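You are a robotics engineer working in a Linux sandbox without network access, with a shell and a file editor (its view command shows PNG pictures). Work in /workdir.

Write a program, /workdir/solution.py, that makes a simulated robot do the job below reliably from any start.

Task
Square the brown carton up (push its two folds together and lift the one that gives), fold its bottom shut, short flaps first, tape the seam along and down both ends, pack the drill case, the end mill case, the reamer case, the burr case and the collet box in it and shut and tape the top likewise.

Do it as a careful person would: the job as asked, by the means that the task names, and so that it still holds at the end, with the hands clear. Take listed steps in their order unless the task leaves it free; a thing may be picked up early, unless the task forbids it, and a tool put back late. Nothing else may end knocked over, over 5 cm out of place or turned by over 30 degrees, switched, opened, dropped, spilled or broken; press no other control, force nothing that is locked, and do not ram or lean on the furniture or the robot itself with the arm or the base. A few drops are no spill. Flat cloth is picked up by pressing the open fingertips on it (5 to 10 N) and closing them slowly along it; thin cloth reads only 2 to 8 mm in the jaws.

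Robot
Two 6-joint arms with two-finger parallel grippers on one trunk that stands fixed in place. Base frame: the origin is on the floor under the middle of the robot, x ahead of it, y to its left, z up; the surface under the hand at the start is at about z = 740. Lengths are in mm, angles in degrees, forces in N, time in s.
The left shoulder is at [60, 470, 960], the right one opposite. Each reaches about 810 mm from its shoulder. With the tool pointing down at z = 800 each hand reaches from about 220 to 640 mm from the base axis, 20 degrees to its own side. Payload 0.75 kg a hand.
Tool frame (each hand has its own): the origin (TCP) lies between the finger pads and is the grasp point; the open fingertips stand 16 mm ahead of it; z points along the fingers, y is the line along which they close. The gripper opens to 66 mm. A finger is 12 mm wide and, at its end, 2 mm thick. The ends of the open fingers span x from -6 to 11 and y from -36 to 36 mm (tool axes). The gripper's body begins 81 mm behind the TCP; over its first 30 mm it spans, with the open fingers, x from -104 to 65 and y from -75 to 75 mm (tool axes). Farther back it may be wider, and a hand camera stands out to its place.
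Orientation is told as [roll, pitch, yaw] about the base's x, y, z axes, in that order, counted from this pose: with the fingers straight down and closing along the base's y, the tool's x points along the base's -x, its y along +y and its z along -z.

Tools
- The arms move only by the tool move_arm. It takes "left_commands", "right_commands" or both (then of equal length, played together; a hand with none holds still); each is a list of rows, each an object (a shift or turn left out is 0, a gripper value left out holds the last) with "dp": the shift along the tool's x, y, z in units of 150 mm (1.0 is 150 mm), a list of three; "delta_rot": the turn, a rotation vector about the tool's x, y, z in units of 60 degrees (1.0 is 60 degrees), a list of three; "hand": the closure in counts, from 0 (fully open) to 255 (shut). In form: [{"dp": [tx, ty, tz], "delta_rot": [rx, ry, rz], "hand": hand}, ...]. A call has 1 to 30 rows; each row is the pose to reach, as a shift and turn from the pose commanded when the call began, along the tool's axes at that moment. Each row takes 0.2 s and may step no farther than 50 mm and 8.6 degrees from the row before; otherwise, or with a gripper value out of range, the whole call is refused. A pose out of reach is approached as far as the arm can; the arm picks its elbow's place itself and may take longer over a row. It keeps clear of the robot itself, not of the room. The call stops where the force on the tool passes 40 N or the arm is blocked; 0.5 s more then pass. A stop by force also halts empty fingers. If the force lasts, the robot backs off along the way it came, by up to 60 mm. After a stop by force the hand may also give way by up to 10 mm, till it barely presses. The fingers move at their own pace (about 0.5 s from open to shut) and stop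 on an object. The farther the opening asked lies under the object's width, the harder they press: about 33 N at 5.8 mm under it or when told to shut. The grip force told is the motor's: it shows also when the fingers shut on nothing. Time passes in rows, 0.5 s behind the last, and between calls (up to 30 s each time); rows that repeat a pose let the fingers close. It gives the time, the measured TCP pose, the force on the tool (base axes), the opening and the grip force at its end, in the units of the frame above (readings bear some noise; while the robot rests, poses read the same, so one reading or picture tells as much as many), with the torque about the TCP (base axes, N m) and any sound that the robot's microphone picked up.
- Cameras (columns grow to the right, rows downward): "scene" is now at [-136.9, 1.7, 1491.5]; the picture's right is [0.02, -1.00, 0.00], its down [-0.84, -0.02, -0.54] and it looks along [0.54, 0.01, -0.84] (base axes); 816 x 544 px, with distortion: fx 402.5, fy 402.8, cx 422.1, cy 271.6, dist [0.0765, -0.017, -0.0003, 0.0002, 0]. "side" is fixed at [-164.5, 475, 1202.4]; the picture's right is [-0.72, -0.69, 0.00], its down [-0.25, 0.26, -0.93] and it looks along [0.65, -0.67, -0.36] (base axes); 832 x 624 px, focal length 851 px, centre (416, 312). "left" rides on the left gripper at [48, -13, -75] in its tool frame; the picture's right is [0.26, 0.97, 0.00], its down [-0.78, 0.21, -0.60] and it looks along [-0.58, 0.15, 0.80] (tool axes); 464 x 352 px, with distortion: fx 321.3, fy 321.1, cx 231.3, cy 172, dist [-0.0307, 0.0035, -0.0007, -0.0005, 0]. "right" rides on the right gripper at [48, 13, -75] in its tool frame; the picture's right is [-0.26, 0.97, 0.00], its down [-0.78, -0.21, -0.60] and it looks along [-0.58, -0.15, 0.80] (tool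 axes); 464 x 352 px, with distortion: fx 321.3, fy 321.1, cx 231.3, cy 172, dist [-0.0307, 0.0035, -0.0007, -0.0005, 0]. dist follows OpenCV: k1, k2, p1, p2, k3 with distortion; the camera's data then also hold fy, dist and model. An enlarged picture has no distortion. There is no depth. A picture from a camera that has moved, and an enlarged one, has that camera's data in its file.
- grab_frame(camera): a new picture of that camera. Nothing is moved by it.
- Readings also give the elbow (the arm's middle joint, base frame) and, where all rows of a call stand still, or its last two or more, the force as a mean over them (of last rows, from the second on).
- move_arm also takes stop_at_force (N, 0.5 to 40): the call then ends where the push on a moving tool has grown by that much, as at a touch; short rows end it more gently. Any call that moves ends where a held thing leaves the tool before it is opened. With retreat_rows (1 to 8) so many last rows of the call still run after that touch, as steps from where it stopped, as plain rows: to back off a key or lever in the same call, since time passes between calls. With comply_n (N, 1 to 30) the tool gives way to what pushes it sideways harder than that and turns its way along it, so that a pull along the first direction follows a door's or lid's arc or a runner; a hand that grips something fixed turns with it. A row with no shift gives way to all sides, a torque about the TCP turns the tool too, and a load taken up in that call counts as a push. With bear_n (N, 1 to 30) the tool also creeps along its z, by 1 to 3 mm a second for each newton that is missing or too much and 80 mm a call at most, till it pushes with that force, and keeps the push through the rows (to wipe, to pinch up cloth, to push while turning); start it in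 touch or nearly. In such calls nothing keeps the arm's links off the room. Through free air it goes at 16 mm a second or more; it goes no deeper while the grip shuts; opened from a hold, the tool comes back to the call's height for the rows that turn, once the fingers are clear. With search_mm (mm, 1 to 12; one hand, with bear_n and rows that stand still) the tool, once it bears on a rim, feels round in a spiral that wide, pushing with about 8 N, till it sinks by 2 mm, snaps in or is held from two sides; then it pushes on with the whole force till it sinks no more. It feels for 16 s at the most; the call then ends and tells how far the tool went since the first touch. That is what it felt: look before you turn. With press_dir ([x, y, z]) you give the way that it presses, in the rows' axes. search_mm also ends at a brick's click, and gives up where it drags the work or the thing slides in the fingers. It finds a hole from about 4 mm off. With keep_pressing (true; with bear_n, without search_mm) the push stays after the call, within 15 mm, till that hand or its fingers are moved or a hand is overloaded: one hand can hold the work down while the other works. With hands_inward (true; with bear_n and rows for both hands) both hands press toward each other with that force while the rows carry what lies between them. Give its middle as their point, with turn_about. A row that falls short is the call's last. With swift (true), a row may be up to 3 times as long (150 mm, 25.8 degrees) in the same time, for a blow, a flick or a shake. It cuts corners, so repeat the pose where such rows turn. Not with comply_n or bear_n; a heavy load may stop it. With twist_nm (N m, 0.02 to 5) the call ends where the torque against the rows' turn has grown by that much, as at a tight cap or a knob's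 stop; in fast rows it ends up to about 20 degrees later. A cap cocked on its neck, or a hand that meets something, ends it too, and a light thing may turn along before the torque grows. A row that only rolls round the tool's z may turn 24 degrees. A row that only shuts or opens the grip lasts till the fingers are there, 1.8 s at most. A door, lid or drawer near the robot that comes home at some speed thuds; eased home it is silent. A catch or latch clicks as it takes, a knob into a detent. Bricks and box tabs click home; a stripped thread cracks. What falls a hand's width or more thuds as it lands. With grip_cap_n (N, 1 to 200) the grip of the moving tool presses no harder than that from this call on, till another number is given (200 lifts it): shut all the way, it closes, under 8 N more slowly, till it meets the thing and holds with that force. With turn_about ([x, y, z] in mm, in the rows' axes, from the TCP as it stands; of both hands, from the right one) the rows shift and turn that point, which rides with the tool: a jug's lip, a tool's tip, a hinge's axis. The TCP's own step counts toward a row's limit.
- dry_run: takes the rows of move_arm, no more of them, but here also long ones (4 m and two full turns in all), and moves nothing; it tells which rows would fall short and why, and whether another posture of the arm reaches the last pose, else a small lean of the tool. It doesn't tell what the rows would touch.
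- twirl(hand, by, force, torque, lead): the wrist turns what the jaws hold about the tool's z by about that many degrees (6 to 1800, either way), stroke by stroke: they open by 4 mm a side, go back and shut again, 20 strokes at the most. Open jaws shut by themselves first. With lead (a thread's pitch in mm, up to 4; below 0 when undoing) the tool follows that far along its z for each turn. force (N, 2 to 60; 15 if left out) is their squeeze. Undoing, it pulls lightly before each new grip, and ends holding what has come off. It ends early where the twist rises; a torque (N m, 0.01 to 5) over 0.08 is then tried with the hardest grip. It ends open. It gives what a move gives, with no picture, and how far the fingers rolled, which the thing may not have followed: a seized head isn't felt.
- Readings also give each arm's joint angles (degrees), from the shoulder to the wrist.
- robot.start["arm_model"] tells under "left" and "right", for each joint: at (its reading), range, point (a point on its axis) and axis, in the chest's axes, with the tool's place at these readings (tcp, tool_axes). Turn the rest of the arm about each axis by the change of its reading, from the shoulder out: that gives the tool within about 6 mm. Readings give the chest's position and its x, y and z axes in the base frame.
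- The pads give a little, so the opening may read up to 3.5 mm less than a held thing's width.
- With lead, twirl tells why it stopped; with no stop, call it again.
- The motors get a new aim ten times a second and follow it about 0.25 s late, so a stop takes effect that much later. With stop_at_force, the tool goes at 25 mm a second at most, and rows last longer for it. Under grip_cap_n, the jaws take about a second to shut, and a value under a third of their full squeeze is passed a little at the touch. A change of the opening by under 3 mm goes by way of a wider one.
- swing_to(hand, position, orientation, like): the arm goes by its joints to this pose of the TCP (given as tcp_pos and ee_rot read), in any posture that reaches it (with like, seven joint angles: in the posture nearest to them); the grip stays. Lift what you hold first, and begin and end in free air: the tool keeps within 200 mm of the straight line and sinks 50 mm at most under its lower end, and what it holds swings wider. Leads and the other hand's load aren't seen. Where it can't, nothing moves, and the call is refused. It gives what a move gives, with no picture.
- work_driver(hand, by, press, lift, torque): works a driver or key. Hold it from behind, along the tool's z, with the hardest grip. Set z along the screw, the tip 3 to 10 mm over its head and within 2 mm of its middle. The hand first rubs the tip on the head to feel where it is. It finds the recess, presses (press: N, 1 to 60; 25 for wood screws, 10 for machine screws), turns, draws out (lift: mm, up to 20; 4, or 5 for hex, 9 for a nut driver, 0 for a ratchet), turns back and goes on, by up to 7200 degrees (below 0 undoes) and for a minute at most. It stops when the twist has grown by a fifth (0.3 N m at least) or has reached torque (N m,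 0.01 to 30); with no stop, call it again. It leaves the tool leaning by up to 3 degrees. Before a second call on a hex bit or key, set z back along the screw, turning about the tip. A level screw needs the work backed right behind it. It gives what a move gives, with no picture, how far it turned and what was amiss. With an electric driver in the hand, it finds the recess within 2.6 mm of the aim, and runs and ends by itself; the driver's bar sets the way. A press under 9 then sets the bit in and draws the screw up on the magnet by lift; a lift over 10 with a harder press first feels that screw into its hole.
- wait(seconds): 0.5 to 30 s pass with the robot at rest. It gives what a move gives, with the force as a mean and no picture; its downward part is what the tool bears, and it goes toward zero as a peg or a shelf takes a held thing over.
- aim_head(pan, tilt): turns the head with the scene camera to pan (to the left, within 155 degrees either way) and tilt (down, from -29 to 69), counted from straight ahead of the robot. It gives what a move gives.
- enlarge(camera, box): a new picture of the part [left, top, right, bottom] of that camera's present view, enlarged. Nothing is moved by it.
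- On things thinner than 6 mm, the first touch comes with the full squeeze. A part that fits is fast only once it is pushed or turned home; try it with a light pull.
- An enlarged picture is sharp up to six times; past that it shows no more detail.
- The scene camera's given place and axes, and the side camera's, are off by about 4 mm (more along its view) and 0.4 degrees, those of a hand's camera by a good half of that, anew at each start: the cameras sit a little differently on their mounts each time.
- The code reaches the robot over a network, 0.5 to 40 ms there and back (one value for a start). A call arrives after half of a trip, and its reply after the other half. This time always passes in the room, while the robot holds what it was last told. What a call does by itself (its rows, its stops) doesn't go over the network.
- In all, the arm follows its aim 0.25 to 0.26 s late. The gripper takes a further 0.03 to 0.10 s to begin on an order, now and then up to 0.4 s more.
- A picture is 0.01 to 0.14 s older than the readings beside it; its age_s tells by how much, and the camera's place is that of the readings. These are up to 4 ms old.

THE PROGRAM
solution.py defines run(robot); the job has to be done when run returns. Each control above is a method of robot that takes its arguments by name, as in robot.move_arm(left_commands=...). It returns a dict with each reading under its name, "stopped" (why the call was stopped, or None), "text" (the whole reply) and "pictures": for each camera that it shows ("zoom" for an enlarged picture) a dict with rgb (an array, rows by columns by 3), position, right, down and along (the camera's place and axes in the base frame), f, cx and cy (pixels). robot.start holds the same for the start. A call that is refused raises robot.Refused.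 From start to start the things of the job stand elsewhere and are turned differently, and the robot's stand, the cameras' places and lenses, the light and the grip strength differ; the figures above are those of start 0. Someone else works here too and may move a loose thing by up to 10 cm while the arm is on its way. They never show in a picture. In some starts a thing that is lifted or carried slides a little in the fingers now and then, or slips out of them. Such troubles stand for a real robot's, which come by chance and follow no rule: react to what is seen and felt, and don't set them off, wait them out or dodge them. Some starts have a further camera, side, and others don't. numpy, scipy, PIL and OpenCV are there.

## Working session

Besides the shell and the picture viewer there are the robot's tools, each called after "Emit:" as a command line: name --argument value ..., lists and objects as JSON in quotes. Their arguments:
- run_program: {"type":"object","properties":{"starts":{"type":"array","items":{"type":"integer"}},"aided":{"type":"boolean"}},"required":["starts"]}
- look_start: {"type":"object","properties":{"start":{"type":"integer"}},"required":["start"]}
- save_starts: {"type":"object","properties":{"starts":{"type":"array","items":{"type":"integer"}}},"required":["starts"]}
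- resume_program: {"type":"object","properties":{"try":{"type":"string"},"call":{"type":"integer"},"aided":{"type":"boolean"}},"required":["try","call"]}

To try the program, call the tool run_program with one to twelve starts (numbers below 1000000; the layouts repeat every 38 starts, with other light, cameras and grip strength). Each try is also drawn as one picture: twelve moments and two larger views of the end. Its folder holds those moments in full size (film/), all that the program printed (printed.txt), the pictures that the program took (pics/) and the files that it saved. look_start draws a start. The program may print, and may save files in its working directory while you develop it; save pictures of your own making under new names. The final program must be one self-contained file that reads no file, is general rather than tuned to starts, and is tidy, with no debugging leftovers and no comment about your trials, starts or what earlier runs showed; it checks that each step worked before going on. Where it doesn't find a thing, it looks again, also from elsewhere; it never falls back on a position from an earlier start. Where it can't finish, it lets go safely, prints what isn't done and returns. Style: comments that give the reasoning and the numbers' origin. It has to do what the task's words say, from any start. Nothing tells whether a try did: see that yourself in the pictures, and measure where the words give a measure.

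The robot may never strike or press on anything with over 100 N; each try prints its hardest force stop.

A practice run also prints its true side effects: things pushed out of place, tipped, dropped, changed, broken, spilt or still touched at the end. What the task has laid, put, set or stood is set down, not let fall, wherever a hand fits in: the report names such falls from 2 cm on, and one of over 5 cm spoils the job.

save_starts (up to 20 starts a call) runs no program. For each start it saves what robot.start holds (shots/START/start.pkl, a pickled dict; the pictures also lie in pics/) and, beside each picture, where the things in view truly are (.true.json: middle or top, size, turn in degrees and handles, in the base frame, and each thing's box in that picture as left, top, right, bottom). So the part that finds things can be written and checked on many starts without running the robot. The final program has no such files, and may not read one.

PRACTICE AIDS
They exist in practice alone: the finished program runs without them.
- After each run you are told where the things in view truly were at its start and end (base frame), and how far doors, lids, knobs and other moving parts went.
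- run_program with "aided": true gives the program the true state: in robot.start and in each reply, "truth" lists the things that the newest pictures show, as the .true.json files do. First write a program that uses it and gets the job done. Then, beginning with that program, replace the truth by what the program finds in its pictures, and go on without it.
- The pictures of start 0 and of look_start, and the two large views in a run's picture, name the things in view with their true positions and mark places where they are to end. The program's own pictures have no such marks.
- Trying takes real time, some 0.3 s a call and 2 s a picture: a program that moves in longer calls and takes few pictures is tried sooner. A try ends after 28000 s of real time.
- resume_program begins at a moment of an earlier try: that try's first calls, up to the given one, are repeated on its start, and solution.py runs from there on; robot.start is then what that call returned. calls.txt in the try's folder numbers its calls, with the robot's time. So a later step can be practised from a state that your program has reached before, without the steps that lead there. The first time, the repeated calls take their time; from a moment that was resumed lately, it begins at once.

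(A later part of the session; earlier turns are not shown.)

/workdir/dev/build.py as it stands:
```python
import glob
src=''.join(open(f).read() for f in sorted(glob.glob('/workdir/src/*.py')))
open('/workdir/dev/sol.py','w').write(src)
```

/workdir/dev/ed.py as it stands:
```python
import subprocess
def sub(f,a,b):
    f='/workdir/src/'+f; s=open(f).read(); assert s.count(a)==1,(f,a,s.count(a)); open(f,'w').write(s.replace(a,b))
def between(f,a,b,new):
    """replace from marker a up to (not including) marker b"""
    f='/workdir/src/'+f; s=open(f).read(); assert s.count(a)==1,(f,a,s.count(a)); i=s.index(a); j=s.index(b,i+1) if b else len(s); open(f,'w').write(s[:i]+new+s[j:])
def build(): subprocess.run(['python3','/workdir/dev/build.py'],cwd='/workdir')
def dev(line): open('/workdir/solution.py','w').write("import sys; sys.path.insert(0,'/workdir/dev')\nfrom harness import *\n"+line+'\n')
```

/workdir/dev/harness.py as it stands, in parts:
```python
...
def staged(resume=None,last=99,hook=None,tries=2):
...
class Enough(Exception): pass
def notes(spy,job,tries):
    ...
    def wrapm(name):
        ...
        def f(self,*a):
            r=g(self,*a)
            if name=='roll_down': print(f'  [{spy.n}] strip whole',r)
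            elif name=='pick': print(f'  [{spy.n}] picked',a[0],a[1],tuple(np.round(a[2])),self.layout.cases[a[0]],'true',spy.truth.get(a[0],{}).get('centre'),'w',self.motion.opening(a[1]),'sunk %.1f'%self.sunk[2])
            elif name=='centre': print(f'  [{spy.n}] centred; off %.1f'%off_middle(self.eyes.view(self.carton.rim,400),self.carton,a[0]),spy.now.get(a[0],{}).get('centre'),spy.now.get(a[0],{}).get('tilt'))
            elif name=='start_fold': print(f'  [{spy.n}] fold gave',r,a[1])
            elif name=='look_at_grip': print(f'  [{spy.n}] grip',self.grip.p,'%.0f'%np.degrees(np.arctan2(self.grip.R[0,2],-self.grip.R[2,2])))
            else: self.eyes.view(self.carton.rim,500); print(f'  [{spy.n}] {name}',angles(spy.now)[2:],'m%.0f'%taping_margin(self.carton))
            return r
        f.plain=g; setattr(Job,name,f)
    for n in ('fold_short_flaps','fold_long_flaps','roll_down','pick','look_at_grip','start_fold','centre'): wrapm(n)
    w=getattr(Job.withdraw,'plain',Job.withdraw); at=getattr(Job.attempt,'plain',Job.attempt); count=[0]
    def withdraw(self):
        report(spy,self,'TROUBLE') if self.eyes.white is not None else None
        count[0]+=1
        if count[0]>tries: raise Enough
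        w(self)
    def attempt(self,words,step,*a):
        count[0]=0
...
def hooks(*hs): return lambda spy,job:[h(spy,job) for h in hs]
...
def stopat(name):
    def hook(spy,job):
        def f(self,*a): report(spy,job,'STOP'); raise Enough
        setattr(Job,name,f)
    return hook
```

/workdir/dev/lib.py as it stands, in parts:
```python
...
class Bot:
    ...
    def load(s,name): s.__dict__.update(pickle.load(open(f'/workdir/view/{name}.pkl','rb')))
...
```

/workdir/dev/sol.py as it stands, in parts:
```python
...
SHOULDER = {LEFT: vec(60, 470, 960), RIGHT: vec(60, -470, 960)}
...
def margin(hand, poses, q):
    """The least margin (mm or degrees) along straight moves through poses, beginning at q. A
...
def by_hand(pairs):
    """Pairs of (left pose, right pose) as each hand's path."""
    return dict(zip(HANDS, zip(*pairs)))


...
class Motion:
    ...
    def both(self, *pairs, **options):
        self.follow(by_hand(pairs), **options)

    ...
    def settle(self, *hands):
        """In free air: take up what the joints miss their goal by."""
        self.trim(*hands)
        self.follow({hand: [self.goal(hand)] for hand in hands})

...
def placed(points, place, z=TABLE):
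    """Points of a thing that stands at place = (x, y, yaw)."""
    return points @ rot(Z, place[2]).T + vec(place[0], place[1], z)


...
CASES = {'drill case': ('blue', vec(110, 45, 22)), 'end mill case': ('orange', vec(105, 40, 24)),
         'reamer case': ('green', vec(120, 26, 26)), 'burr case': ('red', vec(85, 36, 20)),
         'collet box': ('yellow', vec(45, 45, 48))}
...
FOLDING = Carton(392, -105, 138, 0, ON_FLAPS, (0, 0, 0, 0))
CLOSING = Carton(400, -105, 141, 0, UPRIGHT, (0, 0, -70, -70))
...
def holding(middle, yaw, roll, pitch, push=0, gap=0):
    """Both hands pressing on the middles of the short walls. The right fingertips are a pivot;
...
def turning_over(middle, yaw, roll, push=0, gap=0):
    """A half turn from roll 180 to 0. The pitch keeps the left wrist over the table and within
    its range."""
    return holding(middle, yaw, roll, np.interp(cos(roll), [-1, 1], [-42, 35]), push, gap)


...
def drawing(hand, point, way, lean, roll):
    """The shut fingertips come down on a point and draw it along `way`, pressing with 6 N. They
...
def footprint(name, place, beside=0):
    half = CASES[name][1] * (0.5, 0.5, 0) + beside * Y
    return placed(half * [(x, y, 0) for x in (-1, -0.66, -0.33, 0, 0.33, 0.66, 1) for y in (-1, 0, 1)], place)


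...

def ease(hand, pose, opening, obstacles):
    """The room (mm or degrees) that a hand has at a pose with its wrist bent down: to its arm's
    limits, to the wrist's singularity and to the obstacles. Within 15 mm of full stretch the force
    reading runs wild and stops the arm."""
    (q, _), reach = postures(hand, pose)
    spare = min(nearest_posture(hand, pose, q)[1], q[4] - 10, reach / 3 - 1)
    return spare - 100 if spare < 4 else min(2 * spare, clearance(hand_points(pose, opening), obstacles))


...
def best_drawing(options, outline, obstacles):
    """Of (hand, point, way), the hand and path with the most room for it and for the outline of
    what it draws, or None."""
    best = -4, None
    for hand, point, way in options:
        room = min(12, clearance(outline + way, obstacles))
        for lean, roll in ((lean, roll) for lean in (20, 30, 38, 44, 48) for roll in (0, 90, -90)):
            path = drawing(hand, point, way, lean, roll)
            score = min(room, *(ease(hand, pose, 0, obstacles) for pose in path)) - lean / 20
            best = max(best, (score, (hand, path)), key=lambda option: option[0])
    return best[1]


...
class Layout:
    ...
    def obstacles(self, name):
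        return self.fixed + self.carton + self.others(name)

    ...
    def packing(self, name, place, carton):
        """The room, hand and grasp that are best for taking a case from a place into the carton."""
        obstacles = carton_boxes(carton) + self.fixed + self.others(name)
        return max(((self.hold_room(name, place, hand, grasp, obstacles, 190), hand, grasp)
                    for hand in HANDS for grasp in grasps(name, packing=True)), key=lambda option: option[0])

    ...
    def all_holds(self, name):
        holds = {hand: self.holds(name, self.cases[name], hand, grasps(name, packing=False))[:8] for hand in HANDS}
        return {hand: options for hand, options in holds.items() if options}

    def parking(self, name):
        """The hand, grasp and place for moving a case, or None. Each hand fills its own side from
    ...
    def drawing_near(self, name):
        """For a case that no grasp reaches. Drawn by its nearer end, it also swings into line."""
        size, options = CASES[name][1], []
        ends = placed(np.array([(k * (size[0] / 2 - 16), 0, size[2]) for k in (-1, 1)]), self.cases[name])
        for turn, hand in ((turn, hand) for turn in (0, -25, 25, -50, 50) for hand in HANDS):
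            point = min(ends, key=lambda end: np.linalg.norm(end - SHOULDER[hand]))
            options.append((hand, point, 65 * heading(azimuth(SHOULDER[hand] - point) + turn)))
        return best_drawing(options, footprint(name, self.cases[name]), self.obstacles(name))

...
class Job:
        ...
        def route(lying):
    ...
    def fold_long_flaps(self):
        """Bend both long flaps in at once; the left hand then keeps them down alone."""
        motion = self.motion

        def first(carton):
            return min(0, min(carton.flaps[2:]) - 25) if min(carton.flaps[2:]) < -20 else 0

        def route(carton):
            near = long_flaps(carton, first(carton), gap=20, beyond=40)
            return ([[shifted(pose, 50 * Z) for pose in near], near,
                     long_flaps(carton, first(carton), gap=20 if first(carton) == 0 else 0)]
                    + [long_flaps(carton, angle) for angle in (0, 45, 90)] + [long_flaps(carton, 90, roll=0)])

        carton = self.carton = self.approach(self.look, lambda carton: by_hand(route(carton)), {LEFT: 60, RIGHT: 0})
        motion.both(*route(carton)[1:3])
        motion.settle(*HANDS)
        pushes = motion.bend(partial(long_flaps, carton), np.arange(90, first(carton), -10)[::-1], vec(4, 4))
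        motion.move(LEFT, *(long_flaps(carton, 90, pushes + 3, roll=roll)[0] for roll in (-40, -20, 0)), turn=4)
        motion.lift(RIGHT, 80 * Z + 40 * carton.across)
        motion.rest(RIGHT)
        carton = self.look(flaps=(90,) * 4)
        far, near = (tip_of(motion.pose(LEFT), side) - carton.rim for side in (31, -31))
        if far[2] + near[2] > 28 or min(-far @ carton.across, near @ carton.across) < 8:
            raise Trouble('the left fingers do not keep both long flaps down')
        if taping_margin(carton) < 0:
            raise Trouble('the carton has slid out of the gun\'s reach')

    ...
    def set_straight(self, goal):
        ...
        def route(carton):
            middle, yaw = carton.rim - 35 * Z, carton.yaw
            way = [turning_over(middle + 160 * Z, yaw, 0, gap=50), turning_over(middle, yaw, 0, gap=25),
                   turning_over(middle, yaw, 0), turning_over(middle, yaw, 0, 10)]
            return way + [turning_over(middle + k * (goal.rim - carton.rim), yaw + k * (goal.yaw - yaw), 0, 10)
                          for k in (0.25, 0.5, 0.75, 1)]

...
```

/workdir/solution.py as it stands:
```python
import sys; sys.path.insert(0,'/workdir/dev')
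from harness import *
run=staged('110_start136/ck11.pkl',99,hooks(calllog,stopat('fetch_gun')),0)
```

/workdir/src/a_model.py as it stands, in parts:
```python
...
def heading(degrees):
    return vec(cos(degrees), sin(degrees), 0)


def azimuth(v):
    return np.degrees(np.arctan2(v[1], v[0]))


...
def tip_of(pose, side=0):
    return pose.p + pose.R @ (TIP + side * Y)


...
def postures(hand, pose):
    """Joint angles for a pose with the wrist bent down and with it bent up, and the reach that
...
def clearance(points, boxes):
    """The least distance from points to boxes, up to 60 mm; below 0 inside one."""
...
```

```bash
cd /workdir/dev; cat > t59.py <<'EOF'
from harness import *
job=pickle.load(open('../runs/110_start127/ck9.pkl','rb'))[2]; L=job.layout; name='burr case'
print(L.cases, CASES[name], L.parked)
print('packing',L.packing(name,L.cases[name],job.carton))
print('holds',L.all_holds(name)); print('parking',L.parking(name)); print('draw',L.drawing_near(name))
size=CASES[name][1]; ends=placed(np.array([(k*(size[0]/2-16),0,size[2]) for k in (-1,1)]),L.cases[name]); obs=L.obstacles(name)
for hand in HANDS:
    point=min(ends,key=lambda e:np.linalg.norm(e-SHOULDER[hand]))
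    for turn in (0,-25,25):
        way=65*heading(azimuth(SHOULDER[hand]-point)+turn)
        print(hand,turn,point,'room',clearance(footprint(name,L.cases[name])+way,obs))
    way=65*heading(azimuth(SHOULDER[hand]-point))
    for lean in (38,44,48,55,62,70):
        path=drawing(hand,point,way,lean,0)
        print('  ',lean,[round(ease(hand,p,0,obs)) for p in path],'q5',[round(postures(hand,p)[0][0][4]) for p in path],'q4',[round(postures(hand,p)[0][0][3]) for p in path],'reach',[round(postures(hand,p)[1]) for p in path])
for b in L.fixed: print(b.middle,b.half)
EOF
python3 t59.py
```

```text
{'burr case': array([688.7,  22.5, 157.5,   0. ]), 'collet box': array([535.2, 120.1,  75.2,   0. ])} ('red', array([85., 36., 20.])) {'drill case', 'end mill case'}
packing (np.float64(-263.39361244858867), 'left', Grasp(turn=0, lean=6, sideways=0, ahead=22))
holds {}
parking None
draw None
left 0 [664.2  32.7 760. ] room 48.15766187247991
left -25 [664.2  32.7 760. ] room 24.484971726621684
left 25 [664.2  32.7 760. ] room 48.185506021944846
   38 [-100, -110, -111, -97, -96, -98] q5 [49, 51, 49, 52, 54, 61] q4 [0, 0, 0, 0, 0, 0] reach [4, -9, -10, 14, 14, 10]
   44 [13, -102, -104, 10, -1, 15] q5 [33, 34, 33, 38, 40, 46] q4 [0, 0, 0, 0, 0, 0] reach [22, 7, 6, 34, 34, 31]
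   48 [20, -99, -101, 7, -1, 11] q5 [24, 24, 23, 30, 32, 38] q4 [0, 0, 0, 0, 0, 0] reach [33, 17, 16, 46, 46, 44]
   55 [-99, -100, -101, -6, 1, 8] q5 [11, 10, 9, 17, 18, 24] q4 [0, 0, 0, 0, 0, 0] reach [50, 32, 31, 66, 67, 66]
   62 [-108, -108, -107, -106, -104, -99] q5 [2, 2, 3, 4, 6, 11] q4 [180, 180, 180, 0, 0, 0] reach [64, 44, 41, 83, 85, 86]
   70 [-105, -105, -105, -105, -105, -107] q5 [15, 15, 16, 10, 8, 3] q4 [180, 180, 180, 180, 180, 180] reach [74, 51, 48, 98, 100, 104]
right 0 [664.2  32.7 760. ] room 38.798743028717745
right -25 [664.2  32.7 760. ] room 60.0
right 25 [664.2  32.7 760. ] room 13.427902481532051
   38 [-136, -150, -150, -126, -127, -130] q5 [56, 51, 50, 65, 66, 71] q4 [0, 0, 0, 0, 0, 0] reach [-36, -50, -50, -26, -27, -30]
   44 [-118, -133, -134, -110, -109, -109] q5 [49, 44, 42, 58, 59, 64] q4 [0, 0, 0, 0, 0, 0] reach [-18, -33, -34, -7, -6, -9]
   48 [-107, -123, -124, -103, -101, -100] q5 [44, 39, 37, 45, 46, 53] q4 [0, 0, 0, 0, 0, 0] reach [-7, -23, -24, 6, 6, 4]
   55 [-99, -114, -116, 5, 0, 3] q5 [24, 30, 28, 27, 28, 34] q4 [0, 0, 0, 0, 0, 0] reach [10, -8, -9, 26, 27, 26]
   62 [-101, -110, -114, -97, 2, 1] q5 [9, 14, 15, 13, 14, 20] q4 [0, 0, 0, 0, 0, 0] reach [24, 4, 2, 43, 44, 46]
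   70 [-105, -108, -111, -109, -110, -105] q5 [5, 2, 2, 1, 0, 5] q4 [-180, -180, -180, -180, 0, 0] reach [34, 12, 9, 59, 61, 64]
[-20.   0. 783.] [200. 700.  50.]
[ 384.8 -581.9  769. ] [61. 10. 17.]
[ 515.7 -488.3  767. ] [84.  62.5 27. ]
[1000.  -787.5  740. ] [200.  15.  95.]
[1045.  -787.5  740. ] [200.  15. 265.]
[ 945.  -757.5  740. ] [200.  15.  95.]
[ 990.  -757.5  740. ] [200.  15. 265.]
[ 930.  -727.5  740. ] [200.  15.  95.]
[ 975.  -727.5  740. ] [200.  15. 265.]
[ 915.  -697.5  740. ] [200.  15.  95.]
[ 960.  -697.5  740. ] [200.  15. 265.]
[ 910.  -667.5  740. ] [200.  15.  95.]
[ 955.  -667.5  740. ] [200.  15. 265.]
[ 920.  -637.5  740. ] [200.  15.  95.]
[ 965.  -637.5  740. ] [200.  15. 265.]
[ 922.5 -607.5  740. ] [200.  15.  95.]
[ 967.5 -607.5  740. ] [200.  15. 265.]
[ 925.  -577.5  740. ] [200.  15.  95.]
[ 970.  -577.5  740. ] [200.  15. 265.]
[ 930.  -547.5  740. ] [200.  15.  95.]
[ 975.  -547.5  740. ] [200.  15. 265.]
[ 925.  -517.5  740. ] [200.  15.  95.]
[ 970.  -517.5  740. ] [200.  15. 265.]
[ 915.  -487.5  740. ] [200.  15.  95.]
[ 960.  -487.5  740. ] [200.  15. 265.]
[ 915.  -457.5  740. ] [200.  15.  95.]
[ 960.  -457.5  740. ] [200.  15. 265.]
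[ 905.  -427.5  740. ] [200.  15.  95.]
[ 950.  -427.5  740. ] [200.  15. 265.]
[ 905.  -397.5  740. ] [200.  15.  95.]
[ 950.  -397.5  740. ] [200.  15. 265.]
[ 905.  -367.5  740. ] [200.  15.  95.]
[ 950.  -367.5  740. ] [200.  15. 265.]
[ 900.  -337.5  740. ] [200.  15.  95.]
[ 945.  -337.5  740. ] [200.  15. 265.]
[ 900.  -307.5  740. ] [200.  15.  95.]
[ 945.  -307.5  740. ] [200.  15. 265.]
[ 900.  -277.5  740. ] [200.  15.  95.]
[ 945.  -277.5  740. ] [200.  15. 265.]
[ 900.  -247.5  740. ] [200.  15.  95.]
[ 945.  -247.5  740. ] [200.  15. 265.]
[ 895.  -217.5  740. ] [200.  15.  95.]
[ 940.  -217.5  740. ] [200.  15. 265.]
[ 885.  -187.5  740. ] [200.  15.  95.]
[ 930.  -187.5  740. ] [200.  15. 265.]
[ 885.  -157.5  740. ] [200.  15.  95.]
[ 930.  -157.5  740. ] [200.  15. 265.]
[ 887.5 -127.5  740. ] [200.  15.  95.]
[ 932.5 -127.5  740. ] [200.  15. 265.]
[895.  -97.5 740. ] [200.  15.  95.]
[940.  -97.5 740. ] [200.  15. 265.]
[1000.   -67.5  740. ] [200.  15.  95.]
[1045.   -67.5  740. ] [200.  15. 265.]
[1000.   -37.5  740. ] [200.  15.  95.]
[1045.   -37.5  740. ] [200.  15. 265.]
[1000.    -7.5  740. ] [200.  15.  95.]
[1045.    -7.5  740. ] [200.  15. 265.]
[1000.    22.5  740. ] [200.  15.  95.]
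[1045.    22.5  740. ] [200.  15. 265.]
[950.   52.5 740. ] [200.  15.  95.]
[995.   52.5 740. ] [200.  15. 265.]
[930.   82.5 740. ] [200.  15.  95.]
[975.   82.5 740. ] [200.  15. 265.]
[920.  112.5 740. ] [200.  15.  95.]
[965.  112.5 740. ] [200.  15. 265.]
[915.  142.5 740. ] [200.  15.  95.]
[960.  142.5 740. ] [200.  15. 265.]
[915.  172.5 740. ] [200.  15.  95.]
[960.  172.5 740. ] [200.  15. 265.]
[922.5 202.5 740. ] [200.  15.  95.]
[967.5 202.5 740. ] [200.  15. 265.]
[930.  232.5 740. ] [200.  15.  95.]
[975.  232.5 740. ] [200.  15. 265.]
[910.  262.5 740. ] [200.  15.  95.]
[955.  262.5 740. ] [200.  15. 265.]
[915.  292.5 740. ] [200.  15.  95.]
[960.  292.5 740. ] [200.  15. 265.]
[927.5 322.5 740. ] [200.  15.  95.]
[972.5 322.5 740. ] [200.  15. 265.]
[955.  352.5 740. ] [200.  15.  95.]
[1000.   352.5  740. ] [200.  15. 265.]
[1000.   382.5  740. ] [200.  15.  95.]
[1045.   382.5  740. ] [200.  15. 265.]
```

```bash
cd /workdir/dev; cat > t60.py <<'EOF'
from sol import *
def best(hand,poses):
    return max(margin(hand,poses,q) for q in postures(hand,poses[0])[0])
for goal in (CLOSING,FOLDING):
  for pitch,up in ((35,160),(15,160),(5,160),(60,160)):
    print('goal',goal.height,'top pitch',pitch)
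    for x,y in ((352,0),(375,-50),(400,-105),(425,-85),(385,-125)):
        row=[]
        for yaw in (85,95,105,115,125,135,145,155):
            c=goal._replace(x=x,y=y,yaw=yaw); m=c.rim-35*Z
            way=[holding(m+up*Z,yaw,0,pitch,gap=50),turning_over(m,yaw,0,gap=25),turning_over(m,yaw,0)]+[turning_over(m+k*(goal.rim-c.rim),yaw+k*(goal.yaw-yaw),0,10) for k in (.25,.5,.75,1)]
            d=by_hand(way); row.append('%4.0f/%3.0f'%tuple(best(h,d[h]) for h in HANDS))
        print('  ',(x,y),*row)
EOF
python3 t60.py
```

```text
goal 838.0 top pitch 35
   (352, 0)   13/ 14   16/ 14   13/ 14    7/ 14  -10/ 14   17/ 14   22/ 12   25/  5
   (375, -50)   12/ 14   16/ 14   13/ 14    6/ 14   -5/ 14   18/ 14   23/ 11   25/  4
   (400, -105)   11/ 14   14/ 14   12/ 14    4/ 14   -2/ 14   20/ 14   24/  9   22/  2
   (425, -85)   10/ 14   14/ 14   10/ 14   12/ 14  -45/ 14   17/ 10   23/  3   24/-19
   (385, -125)   11/ 14   15/ 14   12/ 14   -8/ 14    8/ 14   21/ 14   25/ 13   20/  7
goal 838.0 top pitch 15
   (352, 0)   13/ 14   16/ 14   13/ 14   18/ 14   22/ 14   25/ 14   26/ 12   26/  5
   (375, -50)   12/ 14   16/ 14   13/ 14   18/ 14   15/ 14   23/ 14   26/ 11   25/  4
   (400, -105)   11/ 14   14/ 14   12/ 14   17/ 14   15/ 14   24/ 14   25/  9   22/  2
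   (425, -85)   10/ 14   14/ 14   10/ 14   15/ 14   12/ 14   23/ 10   25/  3   24/-19
   (385, -125)   11/ 14   15/ 14   12/ 14   17/ 14   17/ 14   24/ 14   25/ 13   20/  7
goal 838.0 top pitch 5
   (352, 0)   13/ 14   16/ 14   13/ 14   18/ 14   22/ 14   25/ 14   26/ 12   26/  5
   (375, -50)   12/ 14   16/ 14   13/ 14   18/ 14   15/ 14   23/ 14   26/ 11   25/  4
   (400, -105)   11/ 14   14/ 14   12/ 14   17/ 14   15/ 14   24/ 14   25/  9   22/  2
   (425, -85)   10/ 14   14/ 14   10/ 14   15/ 14   12/ 14   23/ 10   25/  3   24/-19
   (385, -125)   11/ 14   15/ 14   12/ 14   17/ 14   17/ 14   24/ 14   25/ 13   20/  7
goal 838.0 top pitch 60
   (352, 0)   13/ 14   14/ 14    4/ 14  -29/ 14  -50/ 14   -3/ 14   11/ 12   17/  5
   (375, -50)   12/ 14   14/ 14    4/ 14  -22/ 14  -37/ 14    0/ 14   12/ 11   18/  4
   (400, -105)   11/ 14   14/ 14    4/ 14  -37/ 14  -51/ 14    2/ 14   14/  9   19/  2
   (425, -85)   10/ 14   14/ 14    8/ 14  -18/ 14  -18/ 14   -5/ 10   12/  3   18/-19
   (385, -125)   11/ 14   14/ 14    1/ 14  -59/ 14  -29/ 14    6/ 14   16/ 13   20/  7
goal 912.0 top pitch 35
   (352, 0)    1/ 22    7/ 24    4/ 25    6/ 26  -15/ 26   17/ 26   22/ 21   25/  7
   (375, -50)   -2/ 23    4/ 19    2/ 22    5/ 24   -9/ 26   18/ 26   23/ 20   25/  4
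   (400, -105)   -6/ 24   -0/ 20   -6/ 23    5/ 25   -0/ 26   20/ 24   24/ 18   23/ -5
   (425, -85)   -8/ 25   -3/ 22   -6/ 25    2/ 26  -36/ 25   17/ 19   23/ -1   24/-33
   (385, -125)   -7/ 23   -1/ 20   -6/ 21   -6/ 24    8/ 26   21/ 25   25/ 22   21/ 13
goal 912.0 top pitch 15
   (352, 0)    1/ 22    7/ 24    4/ 25   13/ 26   21/ 26   25/ 26   26/ 21   25/  7
   (375, -50)   -2/ 23    4/ 19    2/ 22   11/ 24   10/ 26   25/ 26   26/ 20   25/  4
   (400, -105)   -6/ 24   -0/ 20   -6/ 23    5/ 25   11/ 26   24/ 24   25/ 18   23/ -5
   (425, -85)   -8/ 25   -3/ 22   -6/ 25    2/ 26    1/ 25   24/ 19   25/ -1   24/-33
   (385, -125)   -7/ 23   -1/ 20   -6/ 21    4/ 24   18/ 26   24/ 25   25/ 22   21/ 13
goal 912.0 top pitch 5
   (352, 0)    1/ 22    7/ 24    4/ 25   13/ 26   21/ 26   25/ 26   26/ 21   25/  7
   (375, -50)   -2/ 23    4/ 19    2/ 22   11/ 24   10/ 26   25/ 26   26/ 20   25/  4
   (400, -105)   -6/ 24   -0/ 20   -6/ 23    5/ 25   11/ 26   23/ 24   25/ 18   23/ -5
   (425, -85)   -8/ 25   -3/ 22   -6/ 25    2/ 26    1/ 25   23/ 19   24/ -1   24/-33
   (385, -125)   -7/ 23   -1/ 20   -6/ 21    4/ 24   18/ 26   23/ 25   25/ 22   21/ 13
goal 912.0 top pitch 60
   (352, 0)    1/ 22    7/ 24    4/ 25  -21/ 26  -52/ 26    0/ 26   13/ 21   18/  7
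   (375, -50)   -2/ 23    4/ 19    2/ 22  -29/ 24  -55/ 26    1/ 26   14/ 20   19/  4
   (400, -105)   -6/ 24   -0/ 20   -6/ 23  -28/ 25  -38/ 26    4/ 24   15/ 18   20/ -5
   (425, -85)   -8/ 25   -3/ 22   -6/ 25  -13/ 26  -34/ 25   -2/ 19   13/ -1   19/-33
   (385, -125)   -7/ 23   -1/ 20   -6/ 21  -40/ 24  -20/ 26    7/ 25   16/ 22   20/ 13
```

```bash
cd /workdir/dev; python3 - <<'EOF'
from ed import *
sub('g_job.py',"gap=20 if first(carton) == 0 else 0)]","gap=20 if first(carton) == 0 else 5)]")
sub('g_job.py',"""        motion.both(*route(carton)[1:3])
        motion.settle(*HANDS)
""","""        motion.both(*route(carton)[1:3], step=30 if first(carton) == 0 else 15)
        if first(carton) == 0:              # else the hands have just risen, and their lag will reverse
            motion.settle(*HANDS)
""")
sub('g_job.py',"""        rim, which keeps the left gripper over the robot's deck.\"\"\"""","""        rim, which keeps the left gripper over the robot's deck. The left hand comes down flatter
        than its forearm, since the wrist is singular where the two are in line.\"\"\"""")
sub('g_job.py',"way = [turning_over(middle + 160 * Z, yaw, 0, gap=50), turning_over","way = [holding(middle + 160 * Z, yaw, 0, 15, gap=50), turning_over")
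sub('e_paths.py','''def ease(hand, pose, opening, obstacles):
    """The room (mm or degrees) that a hand has at a pose with its wrist bent down: to its arm's
    limits, to the wrist's singularity and to the obstacles. Within 15 mm of full stretch the force
    reading runs wild and stops the arm."""''','''def ease(hand, pose, opening, obstacles, least=4):
    """The room (mm or degrees) that a hand has at a pose with its wrist bent down: to its arm's
    limits and the wrist's singularity, where it needs `least`, and to the obstacles. Within 15 mm
    of full stretch the force reading runs wild and stops the arm."""''')
sub('e_paths.py',"if spare < 4 else min(2 * spare","if spare < least else min(2 * spare")
sub('f_plan.py',"""for lean in (20, 30, 38, 44, 48) for roll""","""for lean in (20, 30, 38, 44, 48, 52) for roll""")
sub('f_plan.py',"ease(hand, pose, 0, obstacles) for pose in path))","ease(hand, pose, 0, obstacles, 0.3) for pose in path))")
sub('f_plan.py',"""    what it draws, or None.\"\"\"""","""    what it draws, or None. As a last resort, this may take the arm close to its limits.\"\"\"""")
sub('f_plan.py',"(k * (size[0] / 2 - 16), 0, size[2])","(k * (size[0] / 2 - 12), 0, size[2])")
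build()
dev("run=staged('110_start127/ck9.pkl',99,hooks(calllog,stopat('fetch_gun')),2)")
EOF
sed -i '/^for b in L.fixed/d' t59.py; python3 t59.py 2>&1 | head -8 | cut -c1-400; awk 'length>120' sol.py; grep -n "def lean_of\|draw" harness.py
```

```text
{'burr case': array([688.7,  22.5, 157.5,   0. ]), 'collet box': array([535.2, 120.1,  75.2,   0. ])} ('red', array([85., 36., 20.])) {'end mill case', 'drill case'}
packing (np.float64(-263.39361244858867), 'left', Grasp(turn=0, lean=6, sideways=0, ahead=22))
holds {}
parking None
draw ('left', [Pose(p=array([640.4,  48.8, 842.9]), R=array([[-0.5,  0.6,  0.6],
       [ 0.4,  0.8, -0.4],
       [-0.7,  0. , -0.7]]), push=array([0., 0., 0.])), Pose(p=array([652.5,  40. , 787.9]), R=array([[-0.5,  0.6,  0.6],
       [ 0.4,  0.8, -0.4],
111:    w=getattr(Job.withdraw,'plain',Job.withdraw); at=getattr(Job.attempt,'plain',Job.attempt); count=[0]
112:    def withdraw(self):
125:    withdraw.plain=w; attempt.plain=at; Job.withdraw=withdraw; Job.attempt=attempt
```

```bash
cd /workdir/dev; python3 - <<'EOF'
s=open('harness.py').read()
s=s.replace("            elif name=='start_fold':","            elif name=='draw': print(f'  [{spy.n}] DRAWN',a[0],tip_of(a[1][2]),tip_of(a[1][3]))\n            elif name=='look_from_above': print(f'  [{spy.n}] ABOVE',a[0],r)\n            elif name=='start_fold':")
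s=s.replace("'start_fold','centre'): wrapm(n)","'start_fold','centre','draw','look_from_above'): wrapm(n)")
open('harness.py','w').write(s)
from ed import *
dev("run=staged(None,99,calllog,3)")
EOF
```

```text
(no output)
```

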